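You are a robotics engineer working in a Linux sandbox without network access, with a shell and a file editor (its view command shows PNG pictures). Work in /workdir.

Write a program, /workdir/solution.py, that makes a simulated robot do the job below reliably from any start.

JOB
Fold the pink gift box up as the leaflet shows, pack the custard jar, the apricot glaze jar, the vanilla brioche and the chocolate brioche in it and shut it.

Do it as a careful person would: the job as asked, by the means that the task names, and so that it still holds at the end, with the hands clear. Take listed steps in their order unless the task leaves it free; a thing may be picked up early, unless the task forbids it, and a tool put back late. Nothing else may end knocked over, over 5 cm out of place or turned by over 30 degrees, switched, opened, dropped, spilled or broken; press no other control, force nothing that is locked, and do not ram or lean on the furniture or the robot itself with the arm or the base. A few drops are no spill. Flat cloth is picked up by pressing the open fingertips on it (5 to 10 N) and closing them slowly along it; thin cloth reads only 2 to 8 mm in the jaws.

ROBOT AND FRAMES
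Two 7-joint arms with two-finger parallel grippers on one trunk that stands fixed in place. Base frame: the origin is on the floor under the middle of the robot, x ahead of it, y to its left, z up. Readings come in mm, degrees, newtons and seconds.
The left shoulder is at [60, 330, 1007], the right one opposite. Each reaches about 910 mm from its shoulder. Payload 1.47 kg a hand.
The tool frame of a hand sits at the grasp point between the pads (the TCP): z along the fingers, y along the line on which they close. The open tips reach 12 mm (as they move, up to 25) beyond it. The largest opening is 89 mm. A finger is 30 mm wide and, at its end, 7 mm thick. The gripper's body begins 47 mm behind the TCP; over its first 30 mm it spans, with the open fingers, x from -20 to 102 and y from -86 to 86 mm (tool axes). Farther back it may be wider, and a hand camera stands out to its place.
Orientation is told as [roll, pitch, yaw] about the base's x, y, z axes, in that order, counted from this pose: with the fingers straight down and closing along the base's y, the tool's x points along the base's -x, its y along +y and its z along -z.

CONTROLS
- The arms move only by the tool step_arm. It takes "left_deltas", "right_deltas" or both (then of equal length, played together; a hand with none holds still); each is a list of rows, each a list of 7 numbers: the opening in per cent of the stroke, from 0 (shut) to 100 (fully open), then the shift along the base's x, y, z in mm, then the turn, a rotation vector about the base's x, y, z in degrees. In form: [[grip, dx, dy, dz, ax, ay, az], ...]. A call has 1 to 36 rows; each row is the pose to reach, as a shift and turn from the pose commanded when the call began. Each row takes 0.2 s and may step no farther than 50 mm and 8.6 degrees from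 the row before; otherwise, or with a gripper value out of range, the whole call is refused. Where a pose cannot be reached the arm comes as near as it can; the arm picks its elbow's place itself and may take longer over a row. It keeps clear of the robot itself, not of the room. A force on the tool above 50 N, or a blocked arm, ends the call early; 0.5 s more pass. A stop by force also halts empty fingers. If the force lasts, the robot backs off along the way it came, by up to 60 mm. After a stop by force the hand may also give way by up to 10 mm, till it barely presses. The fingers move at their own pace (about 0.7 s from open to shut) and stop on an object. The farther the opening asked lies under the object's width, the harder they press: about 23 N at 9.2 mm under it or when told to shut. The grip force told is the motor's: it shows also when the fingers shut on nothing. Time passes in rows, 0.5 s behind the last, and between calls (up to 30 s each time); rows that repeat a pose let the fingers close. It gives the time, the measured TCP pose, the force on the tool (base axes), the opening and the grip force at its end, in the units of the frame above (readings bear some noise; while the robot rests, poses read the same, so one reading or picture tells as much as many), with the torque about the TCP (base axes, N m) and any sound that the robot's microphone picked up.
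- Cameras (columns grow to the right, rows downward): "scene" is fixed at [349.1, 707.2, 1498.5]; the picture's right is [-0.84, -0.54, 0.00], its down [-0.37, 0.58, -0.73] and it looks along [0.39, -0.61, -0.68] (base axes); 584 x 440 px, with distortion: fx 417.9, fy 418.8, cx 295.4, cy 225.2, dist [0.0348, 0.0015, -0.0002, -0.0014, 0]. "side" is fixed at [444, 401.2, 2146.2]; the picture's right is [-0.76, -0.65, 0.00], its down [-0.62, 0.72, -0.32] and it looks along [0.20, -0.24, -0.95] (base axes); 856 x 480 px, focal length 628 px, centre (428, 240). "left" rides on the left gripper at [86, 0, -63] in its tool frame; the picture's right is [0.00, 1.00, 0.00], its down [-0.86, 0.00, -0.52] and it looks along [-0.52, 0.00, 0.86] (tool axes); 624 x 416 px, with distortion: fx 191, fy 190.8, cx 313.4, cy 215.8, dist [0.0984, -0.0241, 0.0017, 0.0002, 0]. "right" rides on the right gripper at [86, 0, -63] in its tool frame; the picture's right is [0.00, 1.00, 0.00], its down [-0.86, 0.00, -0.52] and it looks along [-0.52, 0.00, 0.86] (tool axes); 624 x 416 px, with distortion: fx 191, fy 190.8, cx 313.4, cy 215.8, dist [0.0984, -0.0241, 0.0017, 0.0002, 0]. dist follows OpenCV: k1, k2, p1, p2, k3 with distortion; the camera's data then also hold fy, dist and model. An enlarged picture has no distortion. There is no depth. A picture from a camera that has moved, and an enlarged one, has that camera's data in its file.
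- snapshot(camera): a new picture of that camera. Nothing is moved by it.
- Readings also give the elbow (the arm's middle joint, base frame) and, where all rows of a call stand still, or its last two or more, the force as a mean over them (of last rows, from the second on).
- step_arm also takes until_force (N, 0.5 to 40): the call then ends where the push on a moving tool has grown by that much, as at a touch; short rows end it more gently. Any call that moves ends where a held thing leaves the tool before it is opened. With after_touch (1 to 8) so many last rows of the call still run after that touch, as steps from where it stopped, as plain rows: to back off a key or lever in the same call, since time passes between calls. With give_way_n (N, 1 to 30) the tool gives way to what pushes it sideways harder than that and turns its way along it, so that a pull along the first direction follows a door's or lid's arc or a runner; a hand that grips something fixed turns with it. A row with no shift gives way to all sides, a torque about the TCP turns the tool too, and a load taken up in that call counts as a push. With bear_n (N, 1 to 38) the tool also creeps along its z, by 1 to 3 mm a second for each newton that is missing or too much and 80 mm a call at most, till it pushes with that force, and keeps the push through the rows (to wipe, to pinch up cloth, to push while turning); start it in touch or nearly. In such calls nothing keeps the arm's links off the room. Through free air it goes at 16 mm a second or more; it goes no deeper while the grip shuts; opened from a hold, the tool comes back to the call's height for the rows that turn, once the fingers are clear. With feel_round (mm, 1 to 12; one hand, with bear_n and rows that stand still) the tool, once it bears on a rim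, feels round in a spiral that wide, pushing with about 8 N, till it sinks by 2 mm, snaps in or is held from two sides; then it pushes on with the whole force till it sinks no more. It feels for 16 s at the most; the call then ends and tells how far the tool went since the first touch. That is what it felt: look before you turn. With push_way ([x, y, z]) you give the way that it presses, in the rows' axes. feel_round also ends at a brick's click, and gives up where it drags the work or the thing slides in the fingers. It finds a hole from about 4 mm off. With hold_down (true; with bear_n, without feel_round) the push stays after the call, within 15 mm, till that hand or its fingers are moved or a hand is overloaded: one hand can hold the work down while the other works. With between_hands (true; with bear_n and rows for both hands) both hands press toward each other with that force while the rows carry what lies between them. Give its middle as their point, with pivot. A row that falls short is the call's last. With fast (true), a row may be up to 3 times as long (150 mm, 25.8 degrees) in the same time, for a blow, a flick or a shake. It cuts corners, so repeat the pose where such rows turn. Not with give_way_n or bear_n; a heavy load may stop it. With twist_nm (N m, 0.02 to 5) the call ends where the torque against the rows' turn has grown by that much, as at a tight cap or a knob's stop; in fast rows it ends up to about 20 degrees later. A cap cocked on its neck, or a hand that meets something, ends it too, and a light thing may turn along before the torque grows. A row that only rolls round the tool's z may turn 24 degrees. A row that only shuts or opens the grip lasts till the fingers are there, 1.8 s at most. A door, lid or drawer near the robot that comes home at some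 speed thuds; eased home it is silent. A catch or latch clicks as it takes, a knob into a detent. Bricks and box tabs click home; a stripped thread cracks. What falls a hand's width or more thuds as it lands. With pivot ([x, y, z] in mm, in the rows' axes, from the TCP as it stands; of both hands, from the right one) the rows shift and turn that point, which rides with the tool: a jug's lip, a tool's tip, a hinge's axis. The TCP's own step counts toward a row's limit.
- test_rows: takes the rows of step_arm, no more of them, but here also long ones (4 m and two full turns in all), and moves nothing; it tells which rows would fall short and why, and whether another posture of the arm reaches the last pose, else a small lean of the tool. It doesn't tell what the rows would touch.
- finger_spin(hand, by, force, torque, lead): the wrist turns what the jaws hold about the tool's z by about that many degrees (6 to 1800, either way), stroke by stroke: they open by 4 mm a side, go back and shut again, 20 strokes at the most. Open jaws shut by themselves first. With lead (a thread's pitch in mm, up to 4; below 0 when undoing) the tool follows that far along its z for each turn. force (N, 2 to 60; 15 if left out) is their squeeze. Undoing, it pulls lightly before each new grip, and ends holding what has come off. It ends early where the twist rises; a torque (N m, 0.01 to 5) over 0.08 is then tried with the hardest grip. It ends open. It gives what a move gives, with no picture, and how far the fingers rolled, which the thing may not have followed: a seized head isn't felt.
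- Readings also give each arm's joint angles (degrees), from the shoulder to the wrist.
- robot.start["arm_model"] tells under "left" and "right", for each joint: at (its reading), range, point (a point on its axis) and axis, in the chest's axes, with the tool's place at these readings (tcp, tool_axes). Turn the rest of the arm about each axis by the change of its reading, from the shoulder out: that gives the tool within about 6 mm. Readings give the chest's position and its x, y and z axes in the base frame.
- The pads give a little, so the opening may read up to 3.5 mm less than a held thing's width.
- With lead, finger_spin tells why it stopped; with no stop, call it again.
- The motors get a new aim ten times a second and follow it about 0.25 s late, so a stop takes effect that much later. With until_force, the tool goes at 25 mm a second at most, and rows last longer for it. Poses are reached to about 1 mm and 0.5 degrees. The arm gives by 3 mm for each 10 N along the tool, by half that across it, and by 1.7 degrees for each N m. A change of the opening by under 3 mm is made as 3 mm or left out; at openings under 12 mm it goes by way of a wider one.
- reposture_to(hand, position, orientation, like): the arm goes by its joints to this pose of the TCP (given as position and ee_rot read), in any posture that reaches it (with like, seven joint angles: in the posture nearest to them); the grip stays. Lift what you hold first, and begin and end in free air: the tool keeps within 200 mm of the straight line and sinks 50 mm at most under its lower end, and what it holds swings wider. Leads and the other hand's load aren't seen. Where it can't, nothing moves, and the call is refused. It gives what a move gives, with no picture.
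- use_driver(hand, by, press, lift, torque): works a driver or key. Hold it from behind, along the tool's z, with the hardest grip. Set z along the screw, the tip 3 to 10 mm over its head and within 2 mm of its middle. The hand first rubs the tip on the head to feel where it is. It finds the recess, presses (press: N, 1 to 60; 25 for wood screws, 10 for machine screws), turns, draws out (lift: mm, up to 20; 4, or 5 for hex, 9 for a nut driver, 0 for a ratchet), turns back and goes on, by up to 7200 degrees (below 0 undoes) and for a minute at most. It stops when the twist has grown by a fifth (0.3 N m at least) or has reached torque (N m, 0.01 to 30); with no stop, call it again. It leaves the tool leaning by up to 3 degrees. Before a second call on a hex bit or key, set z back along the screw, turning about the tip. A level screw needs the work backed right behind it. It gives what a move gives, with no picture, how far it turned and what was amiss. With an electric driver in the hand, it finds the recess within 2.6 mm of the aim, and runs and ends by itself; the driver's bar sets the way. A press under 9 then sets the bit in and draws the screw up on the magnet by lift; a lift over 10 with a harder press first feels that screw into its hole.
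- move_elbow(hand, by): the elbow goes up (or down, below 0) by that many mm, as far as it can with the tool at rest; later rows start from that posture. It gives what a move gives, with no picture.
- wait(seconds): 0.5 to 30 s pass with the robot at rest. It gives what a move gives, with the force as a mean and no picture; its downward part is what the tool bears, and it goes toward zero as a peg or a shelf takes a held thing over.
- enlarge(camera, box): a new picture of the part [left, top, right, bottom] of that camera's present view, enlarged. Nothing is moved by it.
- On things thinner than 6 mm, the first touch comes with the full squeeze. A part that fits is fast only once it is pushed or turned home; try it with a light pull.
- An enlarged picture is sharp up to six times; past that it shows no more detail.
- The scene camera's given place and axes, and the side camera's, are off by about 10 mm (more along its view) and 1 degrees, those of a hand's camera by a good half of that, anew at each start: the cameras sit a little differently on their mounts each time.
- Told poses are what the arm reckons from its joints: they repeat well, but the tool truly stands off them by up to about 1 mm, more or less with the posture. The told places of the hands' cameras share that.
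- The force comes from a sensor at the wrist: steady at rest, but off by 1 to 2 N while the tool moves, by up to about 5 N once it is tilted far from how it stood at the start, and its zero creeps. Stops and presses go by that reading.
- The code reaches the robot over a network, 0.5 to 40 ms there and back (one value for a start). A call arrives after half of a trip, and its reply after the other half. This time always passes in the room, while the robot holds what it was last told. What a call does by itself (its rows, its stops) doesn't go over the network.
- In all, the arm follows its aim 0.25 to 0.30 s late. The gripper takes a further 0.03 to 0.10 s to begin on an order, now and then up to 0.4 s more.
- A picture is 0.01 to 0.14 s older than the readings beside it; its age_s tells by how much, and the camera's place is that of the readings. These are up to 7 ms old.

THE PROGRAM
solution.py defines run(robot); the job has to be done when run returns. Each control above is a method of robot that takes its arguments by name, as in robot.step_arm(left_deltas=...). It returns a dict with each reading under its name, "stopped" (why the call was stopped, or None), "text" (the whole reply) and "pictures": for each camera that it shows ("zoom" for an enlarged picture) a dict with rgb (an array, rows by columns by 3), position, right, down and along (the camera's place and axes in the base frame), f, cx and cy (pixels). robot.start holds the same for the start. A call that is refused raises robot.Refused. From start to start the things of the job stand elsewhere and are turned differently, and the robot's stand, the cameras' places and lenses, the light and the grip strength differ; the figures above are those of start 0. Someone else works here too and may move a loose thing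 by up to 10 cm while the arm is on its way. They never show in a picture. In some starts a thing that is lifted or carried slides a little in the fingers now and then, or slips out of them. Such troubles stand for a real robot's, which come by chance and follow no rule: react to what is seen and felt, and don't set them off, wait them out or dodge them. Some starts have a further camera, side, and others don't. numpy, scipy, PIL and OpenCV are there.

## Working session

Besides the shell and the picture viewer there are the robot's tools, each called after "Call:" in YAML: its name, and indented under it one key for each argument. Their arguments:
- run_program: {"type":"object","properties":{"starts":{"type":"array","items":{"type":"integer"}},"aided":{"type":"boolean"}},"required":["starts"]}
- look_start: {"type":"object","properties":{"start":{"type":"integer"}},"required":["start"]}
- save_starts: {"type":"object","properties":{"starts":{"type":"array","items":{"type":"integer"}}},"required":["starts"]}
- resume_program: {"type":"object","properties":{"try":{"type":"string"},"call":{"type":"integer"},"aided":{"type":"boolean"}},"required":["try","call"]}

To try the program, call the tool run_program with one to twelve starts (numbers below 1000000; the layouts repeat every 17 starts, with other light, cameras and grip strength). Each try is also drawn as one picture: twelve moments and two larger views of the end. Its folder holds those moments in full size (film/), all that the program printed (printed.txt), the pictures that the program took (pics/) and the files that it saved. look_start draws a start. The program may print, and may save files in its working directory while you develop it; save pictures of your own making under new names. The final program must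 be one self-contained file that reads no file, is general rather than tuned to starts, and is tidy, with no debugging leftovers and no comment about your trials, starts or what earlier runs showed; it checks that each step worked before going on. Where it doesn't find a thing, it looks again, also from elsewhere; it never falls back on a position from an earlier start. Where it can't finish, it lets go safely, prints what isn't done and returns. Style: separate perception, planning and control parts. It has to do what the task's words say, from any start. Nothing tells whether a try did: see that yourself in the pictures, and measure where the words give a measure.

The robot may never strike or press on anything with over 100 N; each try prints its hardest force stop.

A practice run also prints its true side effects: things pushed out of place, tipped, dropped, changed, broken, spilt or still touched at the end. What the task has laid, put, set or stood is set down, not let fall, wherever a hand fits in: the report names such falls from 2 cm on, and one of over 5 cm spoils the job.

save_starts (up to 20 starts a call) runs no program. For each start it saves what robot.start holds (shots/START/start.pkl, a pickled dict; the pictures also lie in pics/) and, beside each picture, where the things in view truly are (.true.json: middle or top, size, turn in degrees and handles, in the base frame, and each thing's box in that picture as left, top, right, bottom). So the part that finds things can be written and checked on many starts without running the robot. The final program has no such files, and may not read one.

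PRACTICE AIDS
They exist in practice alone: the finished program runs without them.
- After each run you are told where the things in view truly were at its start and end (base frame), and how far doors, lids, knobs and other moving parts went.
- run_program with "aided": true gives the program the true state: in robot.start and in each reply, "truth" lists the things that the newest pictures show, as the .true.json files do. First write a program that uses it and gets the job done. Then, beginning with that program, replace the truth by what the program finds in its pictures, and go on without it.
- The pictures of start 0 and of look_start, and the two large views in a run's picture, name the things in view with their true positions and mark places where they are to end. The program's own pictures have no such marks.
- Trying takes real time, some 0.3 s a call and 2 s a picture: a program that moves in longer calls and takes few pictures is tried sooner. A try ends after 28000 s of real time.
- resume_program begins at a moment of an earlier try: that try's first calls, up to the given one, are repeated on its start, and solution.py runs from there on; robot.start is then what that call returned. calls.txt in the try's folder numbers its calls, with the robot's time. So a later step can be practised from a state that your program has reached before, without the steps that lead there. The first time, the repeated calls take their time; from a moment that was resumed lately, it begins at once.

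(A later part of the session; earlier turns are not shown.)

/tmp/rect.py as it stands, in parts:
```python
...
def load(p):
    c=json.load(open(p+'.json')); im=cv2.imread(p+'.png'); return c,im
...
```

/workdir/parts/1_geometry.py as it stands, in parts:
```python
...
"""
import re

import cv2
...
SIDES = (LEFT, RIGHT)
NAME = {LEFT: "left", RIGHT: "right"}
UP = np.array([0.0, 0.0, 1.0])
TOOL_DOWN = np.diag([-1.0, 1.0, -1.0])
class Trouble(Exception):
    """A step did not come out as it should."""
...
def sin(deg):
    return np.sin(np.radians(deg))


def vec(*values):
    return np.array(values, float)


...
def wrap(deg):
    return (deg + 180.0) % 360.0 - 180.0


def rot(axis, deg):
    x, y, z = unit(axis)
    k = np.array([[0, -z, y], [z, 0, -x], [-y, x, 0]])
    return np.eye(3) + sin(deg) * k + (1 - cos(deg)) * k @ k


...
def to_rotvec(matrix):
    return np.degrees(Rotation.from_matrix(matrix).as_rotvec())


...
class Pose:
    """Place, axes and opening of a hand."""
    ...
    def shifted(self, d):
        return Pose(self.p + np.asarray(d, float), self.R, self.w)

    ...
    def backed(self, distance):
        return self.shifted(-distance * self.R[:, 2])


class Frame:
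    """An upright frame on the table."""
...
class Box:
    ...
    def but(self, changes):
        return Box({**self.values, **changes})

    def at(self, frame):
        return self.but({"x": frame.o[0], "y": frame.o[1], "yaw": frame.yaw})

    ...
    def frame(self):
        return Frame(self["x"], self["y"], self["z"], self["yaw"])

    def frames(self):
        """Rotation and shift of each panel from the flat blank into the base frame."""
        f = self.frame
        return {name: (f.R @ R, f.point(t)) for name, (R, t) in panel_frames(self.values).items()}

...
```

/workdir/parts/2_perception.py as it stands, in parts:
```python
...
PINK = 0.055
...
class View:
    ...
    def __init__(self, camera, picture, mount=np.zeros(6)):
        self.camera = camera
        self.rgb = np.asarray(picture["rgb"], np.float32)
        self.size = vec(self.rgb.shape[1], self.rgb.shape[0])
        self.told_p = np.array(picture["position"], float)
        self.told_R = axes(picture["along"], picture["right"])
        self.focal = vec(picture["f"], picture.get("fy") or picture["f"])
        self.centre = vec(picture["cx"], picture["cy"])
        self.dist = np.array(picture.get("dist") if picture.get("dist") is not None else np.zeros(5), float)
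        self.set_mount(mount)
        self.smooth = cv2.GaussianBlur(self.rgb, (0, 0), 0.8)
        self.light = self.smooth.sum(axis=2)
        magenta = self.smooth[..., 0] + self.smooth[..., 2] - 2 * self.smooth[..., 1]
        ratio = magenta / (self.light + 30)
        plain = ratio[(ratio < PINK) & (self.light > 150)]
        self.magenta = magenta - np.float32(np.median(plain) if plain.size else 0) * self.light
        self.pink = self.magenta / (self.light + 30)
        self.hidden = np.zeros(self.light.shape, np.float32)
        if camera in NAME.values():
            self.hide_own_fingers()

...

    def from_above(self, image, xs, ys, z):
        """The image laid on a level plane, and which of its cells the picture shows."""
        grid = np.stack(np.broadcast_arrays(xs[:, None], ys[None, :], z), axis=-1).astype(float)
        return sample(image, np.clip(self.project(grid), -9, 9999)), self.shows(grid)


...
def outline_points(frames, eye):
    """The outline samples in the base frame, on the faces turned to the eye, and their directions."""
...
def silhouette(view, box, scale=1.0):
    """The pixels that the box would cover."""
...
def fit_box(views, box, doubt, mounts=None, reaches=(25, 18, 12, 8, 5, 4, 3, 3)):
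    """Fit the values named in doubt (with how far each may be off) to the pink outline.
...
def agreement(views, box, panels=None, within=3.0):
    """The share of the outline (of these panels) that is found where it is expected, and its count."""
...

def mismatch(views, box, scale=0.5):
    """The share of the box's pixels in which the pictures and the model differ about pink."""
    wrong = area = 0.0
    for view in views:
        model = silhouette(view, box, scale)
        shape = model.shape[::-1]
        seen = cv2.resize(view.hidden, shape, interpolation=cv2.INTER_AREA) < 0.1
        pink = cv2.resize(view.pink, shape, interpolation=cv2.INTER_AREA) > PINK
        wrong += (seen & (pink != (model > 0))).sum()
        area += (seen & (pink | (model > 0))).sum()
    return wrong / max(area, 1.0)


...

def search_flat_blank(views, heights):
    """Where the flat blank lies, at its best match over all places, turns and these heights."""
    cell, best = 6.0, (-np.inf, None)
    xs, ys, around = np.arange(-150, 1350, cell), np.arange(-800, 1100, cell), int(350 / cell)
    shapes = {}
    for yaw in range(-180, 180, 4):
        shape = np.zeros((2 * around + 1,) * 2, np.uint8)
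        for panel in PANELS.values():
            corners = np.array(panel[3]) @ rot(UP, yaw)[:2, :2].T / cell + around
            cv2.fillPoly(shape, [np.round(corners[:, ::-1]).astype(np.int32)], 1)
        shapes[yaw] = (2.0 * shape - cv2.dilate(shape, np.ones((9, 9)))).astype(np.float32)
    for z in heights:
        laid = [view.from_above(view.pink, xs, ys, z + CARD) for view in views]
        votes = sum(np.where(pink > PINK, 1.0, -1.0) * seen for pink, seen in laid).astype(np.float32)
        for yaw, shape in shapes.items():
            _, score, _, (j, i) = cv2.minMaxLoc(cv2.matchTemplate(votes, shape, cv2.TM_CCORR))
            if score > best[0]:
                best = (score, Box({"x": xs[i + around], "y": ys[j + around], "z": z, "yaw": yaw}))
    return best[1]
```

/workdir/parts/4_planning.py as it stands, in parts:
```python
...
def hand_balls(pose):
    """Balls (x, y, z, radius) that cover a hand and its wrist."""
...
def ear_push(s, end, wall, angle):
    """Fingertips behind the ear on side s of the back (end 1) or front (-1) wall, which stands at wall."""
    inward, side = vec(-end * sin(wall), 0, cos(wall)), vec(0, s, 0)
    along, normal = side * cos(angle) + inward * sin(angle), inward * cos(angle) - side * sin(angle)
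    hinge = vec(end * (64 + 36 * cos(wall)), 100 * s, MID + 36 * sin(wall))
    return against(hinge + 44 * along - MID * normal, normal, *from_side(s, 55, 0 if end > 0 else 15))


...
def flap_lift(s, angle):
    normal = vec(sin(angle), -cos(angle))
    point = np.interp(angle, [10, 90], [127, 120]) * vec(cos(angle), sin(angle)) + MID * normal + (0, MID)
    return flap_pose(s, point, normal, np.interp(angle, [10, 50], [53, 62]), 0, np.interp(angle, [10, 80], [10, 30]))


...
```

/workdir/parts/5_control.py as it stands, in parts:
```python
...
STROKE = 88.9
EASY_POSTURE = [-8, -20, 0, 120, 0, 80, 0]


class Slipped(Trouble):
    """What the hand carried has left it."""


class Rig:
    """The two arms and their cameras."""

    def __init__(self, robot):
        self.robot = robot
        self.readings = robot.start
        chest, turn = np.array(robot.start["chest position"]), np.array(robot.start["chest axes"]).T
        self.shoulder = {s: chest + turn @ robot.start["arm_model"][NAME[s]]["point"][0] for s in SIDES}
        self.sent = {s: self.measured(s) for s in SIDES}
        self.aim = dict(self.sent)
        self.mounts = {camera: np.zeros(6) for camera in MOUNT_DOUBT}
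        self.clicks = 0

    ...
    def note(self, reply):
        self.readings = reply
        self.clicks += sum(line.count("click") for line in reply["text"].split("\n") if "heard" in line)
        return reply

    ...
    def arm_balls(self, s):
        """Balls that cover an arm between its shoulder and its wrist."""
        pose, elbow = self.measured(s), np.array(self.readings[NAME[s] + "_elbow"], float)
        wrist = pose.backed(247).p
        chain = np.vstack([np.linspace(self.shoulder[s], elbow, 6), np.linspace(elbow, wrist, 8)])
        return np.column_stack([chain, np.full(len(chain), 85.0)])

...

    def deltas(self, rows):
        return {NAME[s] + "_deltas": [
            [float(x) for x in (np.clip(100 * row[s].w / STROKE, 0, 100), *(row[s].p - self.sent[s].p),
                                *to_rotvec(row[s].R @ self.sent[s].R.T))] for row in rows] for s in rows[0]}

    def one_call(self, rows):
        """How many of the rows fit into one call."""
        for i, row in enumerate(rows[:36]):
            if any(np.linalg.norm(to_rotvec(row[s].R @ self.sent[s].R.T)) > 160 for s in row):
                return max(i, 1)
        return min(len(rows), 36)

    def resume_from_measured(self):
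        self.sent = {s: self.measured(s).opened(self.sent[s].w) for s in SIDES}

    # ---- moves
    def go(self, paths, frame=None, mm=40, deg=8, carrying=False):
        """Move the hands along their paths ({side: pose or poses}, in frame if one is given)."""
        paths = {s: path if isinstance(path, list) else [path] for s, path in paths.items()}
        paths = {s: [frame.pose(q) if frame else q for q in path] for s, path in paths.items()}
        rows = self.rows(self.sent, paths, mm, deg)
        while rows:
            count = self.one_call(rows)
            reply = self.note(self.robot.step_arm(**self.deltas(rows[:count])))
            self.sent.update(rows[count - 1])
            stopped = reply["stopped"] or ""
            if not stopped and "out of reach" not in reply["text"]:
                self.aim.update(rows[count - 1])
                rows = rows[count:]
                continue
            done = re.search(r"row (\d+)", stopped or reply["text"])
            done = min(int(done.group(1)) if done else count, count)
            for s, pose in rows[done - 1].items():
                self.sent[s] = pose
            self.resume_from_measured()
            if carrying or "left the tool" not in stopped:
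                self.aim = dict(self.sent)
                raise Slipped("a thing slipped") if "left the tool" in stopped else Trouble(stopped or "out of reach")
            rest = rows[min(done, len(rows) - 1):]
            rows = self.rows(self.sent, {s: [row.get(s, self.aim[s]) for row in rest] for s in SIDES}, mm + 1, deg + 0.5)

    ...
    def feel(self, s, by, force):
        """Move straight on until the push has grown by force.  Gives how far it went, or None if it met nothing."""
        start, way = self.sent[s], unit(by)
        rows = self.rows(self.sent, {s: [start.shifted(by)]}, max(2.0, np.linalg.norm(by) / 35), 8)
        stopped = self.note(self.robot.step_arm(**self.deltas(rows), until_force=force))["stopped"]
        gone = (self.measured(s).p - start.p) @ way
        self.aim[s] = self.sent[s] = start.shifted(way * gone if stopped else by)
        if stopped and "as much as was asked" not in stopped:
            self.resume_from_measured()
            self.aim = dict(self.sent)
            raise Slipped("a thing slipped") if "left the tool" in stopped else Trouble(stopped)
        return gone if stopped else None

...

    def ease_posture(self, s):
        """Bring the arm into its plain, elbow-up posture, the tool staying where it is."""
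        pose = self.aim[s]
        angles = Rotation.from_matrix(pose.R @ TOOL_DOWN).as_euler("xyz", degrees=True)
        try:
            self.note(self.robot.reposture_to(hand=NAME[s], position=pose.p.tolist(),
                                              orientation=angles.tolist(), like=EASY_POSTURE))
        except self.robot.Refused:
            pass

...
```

Call:
run_program:
  starts: [0]
  aided: true

```text
start 0: the program ran to its end; ended at 45 s after 212 calls; force stops 0; side effects: none; picture: runs/046_start0/film.png
truly, at the start (base frame, mm): pink gift box middle [562.0, 131.0, 741.0], turned -84.0 degrees; custard jar middle [673.0, -223.0, 774.0], turned -175.0 degrees; pink gift box inside top [566.0, 132.0, 743.0], turned -84.0 degrees; apricot glaze jar middle [771.0, -304.0, 774.0], turned -175.0 degrees; vanilla brioche middle [762.0, -215.0, 774.0], turned 5.0 degrees; chocolate brioche middle [681.0, -313.0, 774.0], turned 5.0 degrees; pink gift box front wall middle [463.0, 121.0, 741.0], turned to 0.0 degrees (shut 90.0, open 0.0); pink gift box right front ear middle [477.0, -7.0, 741.0], turned to 0.0 degrees (shut 90.0, open 0.0); pink gift box left front ear middle [451.0, 249.0, 741.0], turned to -0.0 degrees (shut 90.0, open 0.0); pink gift box right outer wall middle [576.0, -7.0, 741.0], turned to 0.0 degrees (shut 90.0, open 0.0); pink gift box left outer wall middle [548.0, 270.0, 741.0], turned to 0.0 degrees (shut 90.0, open 0.0); pink gift box right wall top middle [580.0, -46.0, 741.0], turned to 0.0 degrees (shut 90.0, open 0.0); pink gift box back wall middle [661.0, 141.0, 741.0], turned to -0.0 degrees (shut 90.0, open 0.0); pink gift box left wall top middle [544.0, 308.0, 741.0], turned to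 0.0 degrees (shut 90.0, open 0.0); pink gift box right inner wall middle [584.0, -84.0, 741.0], turned to 0.0 degrees (shut 90.0, open 0.0); pink gift box right back ear middle [673.0, 13.0, 741.0], turned to 0.0 degrees (shut 90.0, open 0.0)
truly, at the end (base frame, mm): pink gift box middle [562.0, 131.0, 741.0], turned -84.0 degrees; custard jar middle [673.0, -223.0, 774.0], turned -175.0 degrees; pink gift box inside top [566.0, 132.0, 743.0], turned -84.0 degrees; apricot glaze jar middle [771.0, -304.0, 774.0], turned -175.0 degrees; vanilla brioche middle [762.0, -215.0, 774.0], turned 5.0 degrees; chocolate brioche middle [681.0, -313.0, 774.0], turned 5.0 degrees; pink gift box front wall middle [463.0, 121.0, 741.0], turned to 0.0 degrees (shut 90.0, open 0.0); pink gift box left front ear middle [451.0, 249.0, 741.0], turned to -0.0 degrees (shut 90.0, open 0.0); pink gift box right front ear middle [477.0, -7.0, 741.0], turned to 0.0 degrees (shut 90.0, open 0.0); pink gift box left outer wall middle [548.0, 270.0, 741.0], turned to 0.0 degrees (shut 90.0, open 0.0); pink gift box right inner wall middle [584.0, -84.0, 741.0], turned to 0.0 degrees (shut 90.0, open 0.0); pink gift box right wall top middle [580.0, -46.0, 741.0], turned to 0.0 degrees (shut 90.0, open 0.0); pink gift box right outer wall middle [576.0, -7.0, 741.0], turned to 0.0 degrees (shut 90.0, open 0.0); pink gift box left wall top middle [544.0, 308.0, 741.0], turned to 0.0 degrees (shut 90.0, open 0.0); pink gift box left inner wall middle [540.0, 346.0, 741.0], turned to 0.0 degrees (shut 90.0, open 0.0); pink gift box back wall middle [661.0, 141.0, 741.0], turned to -0.0 degrees (shut 90.0, open 0.0)
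truly, parts that move: pink gift box front wall turns from 90 (shut) to 0 (open) degrees: 0 at the start, 0 to 0 on the way, 0 at the end; pink gift box right front ear turns from 90 (shut) to 0 (open) degrees: 0 at the start, 0 to 0 on the way, 0 at the end; pink gift box left front ear turns from 90 (shut) to 0 (open) degrees: -0 at the start, -0 to -0 on the way, -0 at the end; pink gift box right outer wall turns from 90 (shut) to 0 (open) degrees: 0 at the start, 0 to 0 on the way, 0 at the end; pink gift box left outer wall turns from 90 (shut) to 0 (open) degrees: 0 at the start, 0 to 0 on the way, 0 at the end; pink gift box right wall top turns from 90 (shut) to 0 (open) degrees: 0 at the start, 0 to 0 on the way, 0 at the end; pink gift box back wall turns from 90 (shut) to 0 (open) degrees: -0 at the start, -0 to -0 on the way, -0 at the end; pink gift box left wall top turns from 90 (shut) to 0 (open) degrees: 0 at the start, 0 to 0 on the way, 0 at the end
etched; short by 3.0 mm and 4.0 degrees; another posture of reaches the last pose)
    pack 5  3: is stretched; short by 17.0 mm and 0.0 degrees; no clear posture reaches the last pose from here; it does 
    wingL 20  6: joint 7 at its end ; short by 4.0 mm and 43.0 degrees; another posture of reaches the last pose)
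540 190 [[-80, -42, 59, 121, 44, 86, 86], [-13, -16, 56, 132, 51, 24, -50]]
    back 19  6: is stretched; short by 22.0 mm and 133.0 degrees; another posture of reaches the last pose)
    pinL 8  6: joint 7 at its end ; short by 1.0 mm and 25.0 degrees; another posture of reaches the last pose)
    rollR 18  14: is stretched; short by 3.0 mm and 4.0 degrees; another posture of reaches the last pose)
    wingL 20  6: joint 7 at its end ; short by 6.0 mm and 62.0 degrees; another posture of reaches the last pose)
540 110 [[-78, -52, 61, 119, 51, 91, 92], [20, -20, 17, 142, 45, 25, -54]]
    back 19  6: joint 1 at its end ; short by 20.0 mm and 125.0 degrees; another posture of reaches the last pose)
    pinL 8  6: joint 7 at its end ; short by 1.0 mm and 37.0 degrees; another posture of reaches the last pose)
    wingL 20  6: joint 7 at its end ; short by 6.0 mm and 66.0 degrees; another posture of reaches the last pose)
450 200 [[-73, -58, 44, 134, 44, 95, 77], [9, -27, 45, 143, 50, 23, -39]]
    back 19  6: joint 7 at its end ; short by 9.0 mm and 55.0 degrees; another posture of reaches the last pose)
    pinL 8  6: would meet the other arm; short by 1.0 mm and 15.0 degrees; another posture of reaches the last pose)
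    wingL 20  6: joint 7 at its end ; short by 4.0 mm and 40.0 degrees; another posture of reaches the last pose)
450 100 [[-71, -71, 48, 132, 54, 105, 86], [20, -40, 23, 155, 48, 30, -48]]
    back 19  6: joint 7 at its end ; short by 9.0 mm and 54.0 degrees; another posture of reaches the last pose)
    pinL 8  6: joint 7 at its end ; short by 2.0 mm and 34.0 degrees; another posture of reaches the last pose)
    wingL 20  6: joint 7 at its end ; short by 5.0 mm and 51.0 degrees; another posture of reaches the last pose)
500 30 [[-73, -67, 57, 121, 60, 102, 97], [33, -37, -4, 155, 31, 28, -50]]
    back 19  6: joint 7 at its end ; short by 12.0 mm and 69.0 degrees; another posture of reaches the last pose)
    pinL 8  6: joint 7 at its end ; short by 3.0 mm and 50.0 degrees; another posture of reaches the last pose)
    wingL 20  6: joint 7 at its end ; short by 7.0 mm and 67.0 degrees; another posture of reaches the last pose)
```

```bash
cd /workdir; cat runs/046_start0/printed.txt | sed 's/; another posture of reaches the last pose)/ +/' | cut -c1-120
```

```text
383 130 [[-70, -80, 38, 141, 49, 113, 78], [33, -46, 24, 160, 37, 27, -26]]
    back 19  6: joint 7 at its end ; short by 6.0 mm and 39.0 degrees +
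    front 17  2: would meet the other arm; short by 77.0 mm and 14.0 degrees +
    pinL 8  6: joint 7 at its end ; short by 1.0 mm and 18.0 degrees +
    wingL 20  6: joint 7 at its end ; short by 3.0 mm and 34.0 degrees +
383 200 [[-73, -71, 36, 142, 42, 105, 70], [17, -38, 45, 149, 50, 26, -30]]
    back 19  6: joint 7 at its end ; short by 7.0 mm and 37.0 degrees +
    front 17  1: would meet the other arm; short by 10.0 mm and 2.0 degrees +
    pinL 8  6: would meet the other arm; short by 1.0 mm and 13.0 degrees +
    sideL 5  4: joint 2, 4 at its end ; short by 4.0 mm and 2.0 degrees +
    rollR 18  15: would meet the other arm; short by 10.0 mm and 8.0 degrees +
    wingL 20  6: joint 7 at its end ; short by 2.0 mm and 25.0 degrees +
383 300 [[-74, -53, 31, 141, 32, 92, 65], [44, -10, 22, 136, -14, 14, 24]]
    holdF 5  3: would meet the other arm; short by 7.0 mm and 5.0 degrees +
    back 19  6: joint 7 at its end ; short by 7.0 mm and 41.0 degrees +
    front 17  1: would meet the other arm; short by 52.0 mm and 9.0 degrees; no clear posture reaches the last pose from
    pinL 8  6: would meet the other arm; short by 0.0 mm and 4.0 degrees +
    rollR 18  12: would meet the other arm; short by 8.0 mm and 10.0 degrees +
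    wingL 20  6: would meet the other arm; short by 3.0 mm and 35.0 degrees +
450 300 [[-77, -43, 41, 132, 34, 86, 71], [43, -4, 16, 130, -7, 13, 11]]
    back 19  6: is stretched; short by 17.0 mm and 100.0 degrees +
    front 17  2: would meet the other arm; short by 76.0 mm and 13.0 degrees +
    pinL 8  6: would meet the other arm; short by 0.0 mm and 7.0 degrees +
    rollR 18  13: is stretched; short by 6.0 mm and 8.0 degrees +
    wingL 20  6: joint 7 at its end ; short by 4.0 mm and 36.0 degrees +
480 310 [[-80, -36, 45, 128, 33, 83, 74], [42, 1, 15, 125, -6, 14, 7]]
    back 19  6: is stretched; short by 20.0 mm and 123.0 degrees +
    front 17  2: would meet the other arm; short by 58.0 mm and 10.0 degrees +
    pinL 8  6: would meet the other arm; short by 1.0 mm and 9.0 degrees +
    rollR 18  12: is stretched; short by 3.0 mm and 4.0 degrees +
    pack 5  3: is stretched; short by 17.0 mm and 0.0 degrees; no clear posture reaches the last pose from here; it does
    wingL 20  6: joint 7 at its end ; short by 4.0 mm and 43.0 degrees +
540 190 [[-80, -42, 59, 121, 44, 86, 86], [-13, -16, 56, 132, 51, 24, -50]]
    back 19  6: is stretched; short by 22.0 mm and 133.0 degrees +
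    pinL 8  6: joint 7 at its end ; short by 1.0 mm and 25.0 degrees +
    rollR 18  14: is stretched; short by 3.0 mm and 4.0 degrees +
    wingL 20  6: joint 7 at its end ; short by 6.0 mm and 62.0 degrees +
540 110 [[-78, -52, 61, 119, 51, 91, 92], [20, -20, 17, 142, 45, 25, -54]]
    back 19  6: joint 1 at its end ; short by 20.0 mm and 125.0 degrees +
    pinL 8  6: joint 7 at its end ; short by 1.0 mm and 37.0 degrees +
    wingL 20  6: joint 7 at its end ; short by 6.0 mm and 66.0 degrees +
450 200 [[-73, -58, 44, 134, 44, 95, 77], [9, -27, 45, 143, 50, 23, -39]]
    back 19  6: joint 7 at its end ; short by 9.0 mm and 55.0 degrees +
    pinL 8  6: would meet the other arm; short by 1.0 mm and 15.0 degrees +
    wingL 20  6: joint 7 at its end ; short by 4.0 mm and 40.0 degrees +
450 100 [[-71, -71, 48, 132, 54, 105, 86], [20, -40, 23, 155, 48, 30, -48]]
    back 19  6: joint 7 at its end ; short by 9.0 mm and 54.0 degrees +
    pinL 8  6: joint 7 at its end ; short by 2.0 mm and 34.0 degrees +
    wingL 20  6: joint 7 at its end ; short by 5.0 mm and 51.0 degrees +
500 30 [[-73, -67, 57, 121, 60, 102, 97], [33, -37, -4, 155, 31, 28, -50]]
    back 19  6: joint 7 at its end ; short by 12.0 mm and 69.0 degrees +
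    pinL 8  6: joint 7 at its end ; short by 3.0 mm and 50.0 degrees +
    wingL 20  6: joint 7 at its end ; short by 7.0 mm and 67.0 degrees +
```

```bash
cd /workdir; python3 - <<'E'
p='parts/2_perception.py'; s=open(p).read()
a=s.index('def mismatch'); b=s.index('def search_flat_blank')
s=s[:a]+'''def mismatch(views, box):
    """The share of the box's pixels in which the pictures and the model differ about pink."""
    wrong = area = 0
    for view in views:
        model, (seen, pink) = silhouette(view, box, 0.5) > 0, view.coarse_masks()
        wrong += np.count_nonzero(seen & (pink != model))
        area += np.count_nonzero(seen & (pink | model))
    return wrong / max(area, 1)


def search_box(views, box, doubt):
    """Step the values named in doubt, from far steps to near ones, while the pictures fit better."""
    def cost(trial):
        return mismatch(views, trial) + 2e-4 * sum(((trial[k] - box[k]) / doubt[k]) ** 2 for k in doubt)

    best, least = box, cost(box)
    for share in (2.0, 1.0, 0.5, 0.25):
        for _ in range(6):
            before = best
            for key, way in itertools.product(doubt, (1, -1)):
                trial = best.but({key: best[key] + way * share * doubt[key]})
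                if cost(trial) < least:
                    best, least = trial, cost(trial)
            if best is before:
                break
    return best


def refit_box(views, box, doubt):
    """The box near where it is expected or, if it does not show there, wherever it has got to."""
    fitted = fit_box(views, search_box(views, box, doubt), doubt)
    if agreement(views, fitted)[0] < 0.75:
        wide = {**doubt, "x": 40, "y": 40, "yaw": 15}
        other = fit_box(views, search_box(views, search_box(views, box, wide), wide), wide)
        if agreement(views, other)[0] > agreement(views, fitted)[0]:
            return other
    return fitted


'''+s[b:]
s=s.replace('''        self.hidden = np.zeros(self.light.shape, np.float32)
''','''        self.warmth = (self.smooth[..., 0] - self.smooth[..., 2]) / (self.light + 30)
        self.hidden = np.zeros(self.light.shape, np.float32)
        self.coarse = None
''')
s=s.replace('''    def from_above(''','''    def coarse_masks(self):
        """At half size: which pixels are not hidden, and which are pink."""
        if self.coarse is None:
            size = tuple(int(x * 0.5) for x in self.size)
            hidden, pink = (cv2.resize(x, size, interpolation=cv2.INTER_AREA) for x in (self.hidden, self.pink))
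            self.coarse = (hidden < 0.1, (pink > PINK) & (cv2.resize(self.warmth, size) < 0.2))
        return self.coarse

    def from_above(''')
open(p,'w').write(s)
p='parts/1_geometry.py'; s=open(p).read().replace("import re\n","import itertools\nimport re\n"); open(p,'w').write(s)
E
cat > parts/3_things.py <<'E'


# ======================================================================================
# Perception: the table's edge, the board and what stands on it
# ======================================================================================

BOARD_SIDE, BOARD_HEIGHT = 180.0, 12.0
ITEM_HEIGHT = 44.0


def find_table_edge(views, box):
    """A frame on the table's front edge, its x across the table, where the grey top gives way to the floor."""
    xs, ys = np.arange(box["x"] - 400, box["x"] + 40), np.arange(box["y"] - 520, box["y"] + 440, 8.0)
    spots = []
    for view in views:
        warmth, seen = view.from_above(view.warmth, xs, ys, box["z"])
        seen &= view.from_above(view.pink, xs, ys, box["z"])[0] < PINK / 2
        warmth = cv2.blur(warmth, (1, 5))
        floor, top = warmth[:-24], warmth[24:]
        clear = cv2.erode(seen.astype(np.uint8), np.ones((33, 1)))[12:-12] > 0
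        half = (floor + top) / 2
        passes = (warmth[12:-12] > half) & (warmth[13:-11] <= half)
        i, j = np.nonzero(clear & passes & (floor - top > 0.03) & (floor < 0.16))
        spots += [(xs[a + 12] + 0.5, ys[b] - box["y"]) for a, b in zip(i, j)]
    if len(spots) < 20:
        return None
    x, y = np.array(spots).T
    trials = [(slope, np.histogram(x - slope * y, np.arange(xs[0] - 200, xs[-1] + 200, 2.0)))
              for slope in np.linspace(-0.3, 0.3, 121)]
    slope, (counts, bins) = max(trials, key=lambda t: np.convolve(t[1][0], [1, 2, 1], "same").max())
    near = abs(x - slope * y - bins[np.convolve(counts, [1, 2, 1], "same").argmax()] - 1) < 4
    if near.sum() < 20:
        return None
    slope, offset = np.polyfit(y[near], x[near], 1)
    return Frame(offset - slope * box["y"], 0, box["z"], -np.degrees(np.arctan(slope)))


def find_board(views, table):
    """The corners of the wooden board, or None."""
    cell = 3.0
    xs, ys = np.arange(table.o[0] - 30, 1100, cell), np.arange(-800, 800, cell)
    wood = seen_by = 0
    for view in views:
        warmth, seen = view.from_above(view.warmth, xs, ys, table.o[2] + BOARD_HEIGHT)
        wood = wood + (seen & (warmth > 0.16) & (view.from_above(view.pink, xs, ys, table.o[2])[0] < PINK))
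        seen_by = seen_by + seen
    mask = cv2.morphologyEx((wood > 0.55 * np.maximum(seen_by, 1)).astype(np.uint8), cv2.MORPH_CLOSE, np.ones((7, 7)))
    best = (0.35, None)
    for contour in cv2.findContours(mask, cv2.RETR_EXTERNAL, cv2.CHAIN_APPROX_SIMPLE)[0]:
        rect = cv2.minAreaRect(contour)
        misfit = max(abs(side * cell / BOARD_SIDE - 1) for side in rect[1])
        if misfit < best[0]:
            best = (misfit, cv2.boxPoints(rect)[:, ::-1] * cell + (xs[0], ys[0]))
    return best[1]
E
cat >> parts/4_planning.py <<'E'


# ======================================================================================
# Planning: where to work, and in which posture of the arm
# ======================================================================================

def board_gap(board, points):
    """How far each point lies outside the board, seen from above."""
    outline = board.astype(np.float32)
    return np.array([-cv2.pointPolygonTest(outline, (float(p[0]), float(p[1])), True) for p in points])


def clear_of_board(board, box, poses=(), margin=12):
    """Whether the box's low parts, and hands in these poses, keep off the board and the things on it."""
    top = box["z"] + BOARD_HEIGHT + ITEM_HEIGHT + 8
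    points = outline_points(box.frames(), box.frame.o + 1000 * UP)[0]
    balls = np.vstack([np.column_stack([points[::2], np.full(len(points[::2]), margin)])]
                      + [hand_balls(box.frame.pose(q)) - (0, 0, 0, 8) for q in poses])
    balls = balls[balls[:, 2] - balls[:, 3] < top]
    return (board_gap(board, balls) > balls[:, 3]).all()


def working_spot(table, board, box, inward, poses=(), margin=12):
    """The place, inward of the table's edge and square to it, as near the right arm as the board allows."""
    for y in np.arange(120, 450, 5.0):
        spot = Frame(*table.point((inward, y, 0)), table.yaw)
        if all(clear_of_board(board, box.at(Frame(*(spot.o + (0, more, 0)), spot.yaw)), poses, margin)
               for more in (0, 40, 80)):
            return spot
    raise Trouble("there is no room beside the board")


def slide_path(board, box, goal):
    """Frames along which the box can slide to goal without meeting the board."""
    start, end = (vec(f.o[0], f.o[1], f.yaw) for f in (box.frame, goal))
    end[2] = start[2] + wrap(end[2] - start[2])
    for detour in (0, 30, 60, 90, 130):
        places = [start + t * (end - start) + (0, detour * np.sin(np.pi * t) ** 0.5, 0) for t in np.linspace(0.1, 1, 10)]
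        path = [Frame(x, y, box["z"], yaw) for x, y, yaw in places]
        if all(clear_of_board(board, box.at(f), margin=6) for f in path[1:]):
            break
    return path


class Arm:
    """The kinematics of one arm, from the robot's own model."""

    def __init__(self, model, chest, turn):
        self.at, self.range = np.array(model["at"], float), np.array(model["range"], float)
        self.points = np.array(model["point"]) @ turn.T + chest
        self.axes = np.array(model["axis"]) @ turn.T
        self.tcp, self.tool = turn @ model["tcp"] + chest, turn @ np.array(model["tool_axes"]).T
        self.shoulder = self.points[0]

    def forward(self, joints):
        R, t, points, directions = np.eye(3), np.zeros(3), [], []
        for point, axis, angle in zip(self.points, self.axes, joints - self.at):
            points.append(R @ point + t)
            directions.append(R @ axis)
            turn = rot(axis, angle)
            R, t = R @ turn, R @ (point - turn @ point) + t
        return R @ self.tcp + t, R @ self.tool, np.array(points), np.array(directions)

    def solve(self, pose, joints):
        """Joint angles for the pose, near these and with the same third one, or None."""
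        joints, free = np.array(joints, float), np.arange(7) != 2
        for _ in range(40):
            p, R, points, directions = self.forward(joints)
            miss = np.r_[pose.p - p, 200 * np.radians(to_rotvec(pose.R @ R.T))]
            if np.linalg.norm(miss) < 1:
                joints = wrap(joints)
                return joints if (abs(joints - self.range.mean(axis=1)) < np.ptp(self.range, axis=1) / 2 - 3).all() else None
            slope = np.vstack([np.cross(directions, p - points).T, 200 * directions.T]) * free
            step = np.degrees(slope.T @ np.linalg.solve(slope @ slope.T + 100 * np.eye(6), miss))
            joints += step * min(1, 25 / abs(step).max())
        return None

    def postures(self, pose):
        """Postures that reach the pose, the plainest first: elbow up, wrist unturned."""
        reach = pose.backed(247).p - self.shoulder
        azimuth, found = np.degrees(np.arctan2(reach[1], reach[0])), []
        for swivel in (0, 30, -30, 60, -60):
            some = [self.solve(pose, (azimuth - swivel, 10, swivel, 100, roll, bend, 0))
                    for roll, bend in ((0, 70), (0, -40), (100, 50), (-100, 50))]
            for joints in sorted((j for j in some if j is not None), key=lambda j: abs(j[4])):
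                if all(abs(joints - other).max() > 10 for other in found):
                    found.append(joints)
                    yield joints
E
python3 - <<'E'
p='/workdir/parts/5_control.py'; s=open(p).read()
s=s.replace('''        self.shoulder = {s: chest + turn @ robot.start["arm_model"][NAME[s]]["point"][0] for s in SIDES}
''','''        self.arm = {s: Arm(robot.start["arm_model"][NAME[s]], chest, turn) for s in SIDES}
''').replace("self.shoulder[s]","self.arm[s].shoulder").replace("EASY_POSTURE = [-8, -20, 0, 120, 0, 80, 0]\n","")
a=s.index("    def deltas("); b=s.index("    def one_call")
s=s[:a]+'''    def deltas(self, rows):
        """The rows as the robot takes them: from the last commanded pose, turns counted on past a half."""
        arguments = {}
        for s in rows[0]:
            lines, turn = [], np.zeros(3)
            for row in rows:
                short = to_rotvec(row[s].R @ self.sent[s].R.T)
                long = short * (1 - 360 / max(np.linalg.norm(short), 1e-6))
                turn = short if np.linalg.norm(short - turn) <= np.linalg.norm(long - turn) else long
                grip = np.clip(100 * row[s].w / STROKE, 0, 100)
                lines.append([float(x) for x in (grip, *(row[s].p - self.sent[s].p), *turn)])
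            arguments[NAME[s] + "_deltas"] = lines
        return arguments

'''+s[b:]
a=s.index("    def ease_posture")
s=s[:a]+'''    # ---- postures

    def joints(self, s):
        return np.array(self.readings[NAME[s] + "_joint angles"], float)

    def reposture(self, s, pose, joints):
        angles = Rotation.from_matrix(pose.R @ TOOL_DOWN).as_euler("xyz", degrees=True)
        try:
            reply = self.note(self.robot.reposture_to(hand=NAME[s], position=pose.p.tolist(),
                                                      orientation=angles.tolist(), like=joints.tolist()))
        except self.robot.Refused:
            return False
        self.aim[s] = self.sent[s] = Pose(pose.p, pose.R, self.sent[s].w)
        if reply["stopped"]:
            self.resume_from_measured()
        return not reply["stopped"]

    def reaches(self, s, path):
        """Whether the arm can follow this path from where it is."""
        path = path[::len(path) // 20 + 1] + path[-1:]
        rows = self.rows(self.sent, {s: path}, 400, 50)
        return "fall short" not in self.robot.test_rows(**self.deltas(rows[:36]))["text"]

    def fly(self, poses, frame=None):
        """Bring the hands through free air to these poses, and the arms into their plain postures."""
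        poses = {s: frame.pose(q) if frame else q for s, q in poses.items()}
        try:
            self.go(poses, mm=45)
        except OutOfReach:
            pass
        for s, pose in poses.items():
            for joints in itertools.islice(self.arm[s].postures(pose), 3):
                there = np.linalg.norm(self.sent[s].p - pose.p) < 1
                if there and abs(joints - self.joints(s)).max() < 25 or self.reposture(s, pose, joints):
                    break

    def prepare(self, s, path, frame):
        """Go to the path's first pose, in free air, and take a posture from which the rest is in reach."""
        first, *rest = [frame.pose(q) for q in path]
        try:
            self.go({s: first}, mm=45)
            if self.reaches(s, rest):
                return
        except OutOfReach:
            pass
        for joints in self.arm[s].postures(first):
            if self.reposture(s, first, joints) and self.reaches(s, rest):
                self.go({s: first})
                return
        raise OutOfReach(f"the {NAME[s]} arm cannot follow its path")
'''
s=s.replace('''class Slipped(Trouble):''','''class OutOfReach(Trouble):
    """An arm cannot take a pose."""


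class Slipped(Trouble):''')
s=s.replace('''                raise Slipped("a thing slipped") if "left the tool" in stopped else Trouble(stopped or "out of reach")
''','''                raise trouble_of(reply)
''').replace('''            raise Slipped("a thing slipped") if "left the tool" in stopped else Trouble(stopped)
''','''            raise trouble_of(reply)
''').replace('''        stopped = self.note(self.robot.step_arm(**self.deltas(rows), until_force=force))["stopped"]
''','''        reply = self.note(self.robot.step_arm(**self.deltas(rows), until_force=force))
        stopped = reply["stopped"]
''').replace('''class Rig:''','''def trouble_of(reply):
    if not reply["stopped"]:
        return OutOfReach("a pose is out of reach")
    return Slipped("a thing slipped") if "left the tool" in reply["stopped"] else Trouble(reply["stopped"])


class Rig:''')
open(p,'w').write(s)
E
cat > /tmp/t1.py <<'E'
import pickle,json,time,sys,glob
for f in sorted(glob.glob('/workdir/parts/[1-5]_*.py')): exec(open(f).read())
def truth(i):
    o={}
    for f in glob.glob(f'/workdir/shots/{i}/pics/*.true.json'):
        t=json.load(open(f)); t=t if isinstance(t,list) else t['things']; o.update({x['name']:x for x in t})
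    return o
class R: pass
E_=[460,407,315,303,357,461,319,305,365,400,357,415,303,367,367,419,313]
for i in range(17):
    r=R(); r.start=s=pickle.load(open(f'/workdir/shots/{i}/start.pkl','rb')); t0=time.time(); rig=Rig(r)
    V=[rig.view(c,s['pictures'][c]) for c in ('scene','left','right')]
    b=search_flat_blank(V,np.arange(660,840,30)); T=truth(i)
    b=fit_box(V,b,dict(x=50,y=50,z=50,yaw=10),rig.mounts,(40,30,25,18,12,8,5,4,3,3))
    tb=find_table_edge(V,b); bd=find_board(V,tb)
    sp=working_spot(tb,bd,b,80); path=slide_path(bd,b,sp)
    B=b.but({'front':91,'back':78,'lid':-6}); ears=[ear_push(-1,e,85,a).shifted([0,-o,0]) for e in (1,-1) for a,o in ((-30,40),(30,0),(140,0))]
    s2=working_spot(tb,bd,B,max(84,470-tb.o[0]),ears)
    print(i,np.round(tb.o[0]-E_[i],1),round(tb.yaw,1),np.round(bd.mean(0)),np.round(np.linalg.norm(bd-np.roll(bd,1,0),axis=1)[:2]),T.get('small serving board',{}).get('centre'),np.round(sp.o[:2]),round(max(p.o[1] for p in path)),np.round(s2.o[:2]),round(time.time()-t0,1))
print([np.round(j).astype(int).tolist() for j in rig.arm[-1].postures(Frame(540,190,740,0).pose(flap_lift(-1,25).backed(150)))])
E
python3 /tmp/t1.py
```

```text
0 -6.5 0.0 [ 722. -273.] [194. 213.] None [533. 120.] 130 [537. 120.] 1.5
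1 0.8 -0.2 [ 593. -215.] [182. 218.] [583.0, -207.0, 746.0] [488. 150.] 229 [492. 210.] 1.4
2 0.0 -0.0 [ 599. -118.] [176. 204.] None [395. 155.] 230 [470. 265.] 1.4
3 108.3 0.2 [ 578. -118.] [176. 202.] [571.0, -108.0, 746.0] [491. 240.] 244 [495. 275.] 1.3
4 1.5 -0.3 [ 510. -142.] [177. 179.] [511.0, -137.0, 746.0] [440. 240.] 320 [471. 249.] 1.3
5 -14.1 -0.3 [ 623. -235.] [178. 201.] [621.0, -227.0, 746.0] [528. 135.] 210 [532. 170.] 1.3
6 -14.8 -0.5 [ 419. -328.] [172. 201.] [426.0, -320.0, 746.0] [385. 119.] 119 [471. 119.] 1.2
7 -2.0 -0.1 [ 501. -291.] [214. 186.] [502.0, -283.0, 746.0] [383. 120.] 120 [470. 120.] 1.2
8 -4.2 0.1 [ 652. -276.] [174. 187.] [650.0, -274.0, 746.0] [441. 120.] 207 [470. 120.] 1.2
9 3.8 -0.1 [557. -94.] [181. 185.] [559.0, -89.0, 746.0] [484. 290.] 299 [488. 290.] 1.3
10 0.9 -0.1 [ 567. -282.] [174. 222.] [561.0, -270.0, 746.0] [438. 120.] 120 [470. 140.] 1.3
11 -13.0 0.1 [ 707. -100.] [182. 178.] None [482. 185.] 327 [486. 180.] 1.2
12 4.7 -0.2 [ 478. -129.] [190. 173.] [483.0, -124.0, 746.0] [389. 245.] 265 [471. 239.] 1.3
13 -13.6 0.0 [619. -80.] [174. 177.] [627.0, -79.0, 746.0] [433. 210.] 291 [470. 285.] 1.3
14 -12.3 -0.2 [ 584. -163.] [203. 177.] None [435. 145.] 283 [471. 225.] 1.3
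15 -12.4 -0.2 [ 714. -241.] [188. 174.] None [487. 120.] 127 [491. 120.] 1.2
16 -3.0 0.0 [ 586. -149.] [176. 189.] [584.0, -143.0, 746.0] [390. 135.] 322 [470. 255.] 1.3
[[1, 4, 0, 141, 84, 54, -58], [-12, 31, 0, 126, -100, -59, 109], [-29, 5, 30, 141, 82, 52, -57], [-39, 35, 30, 124, -113, -45, 116], [30, 5, -30, 141, 85, 56, -58], [-58, 9, 60, 142, 80, 47, -57], [-61, 51, 60, 118, -149, -31, 147], [59, 9, -60, 141, 87, 61, -58]]
```

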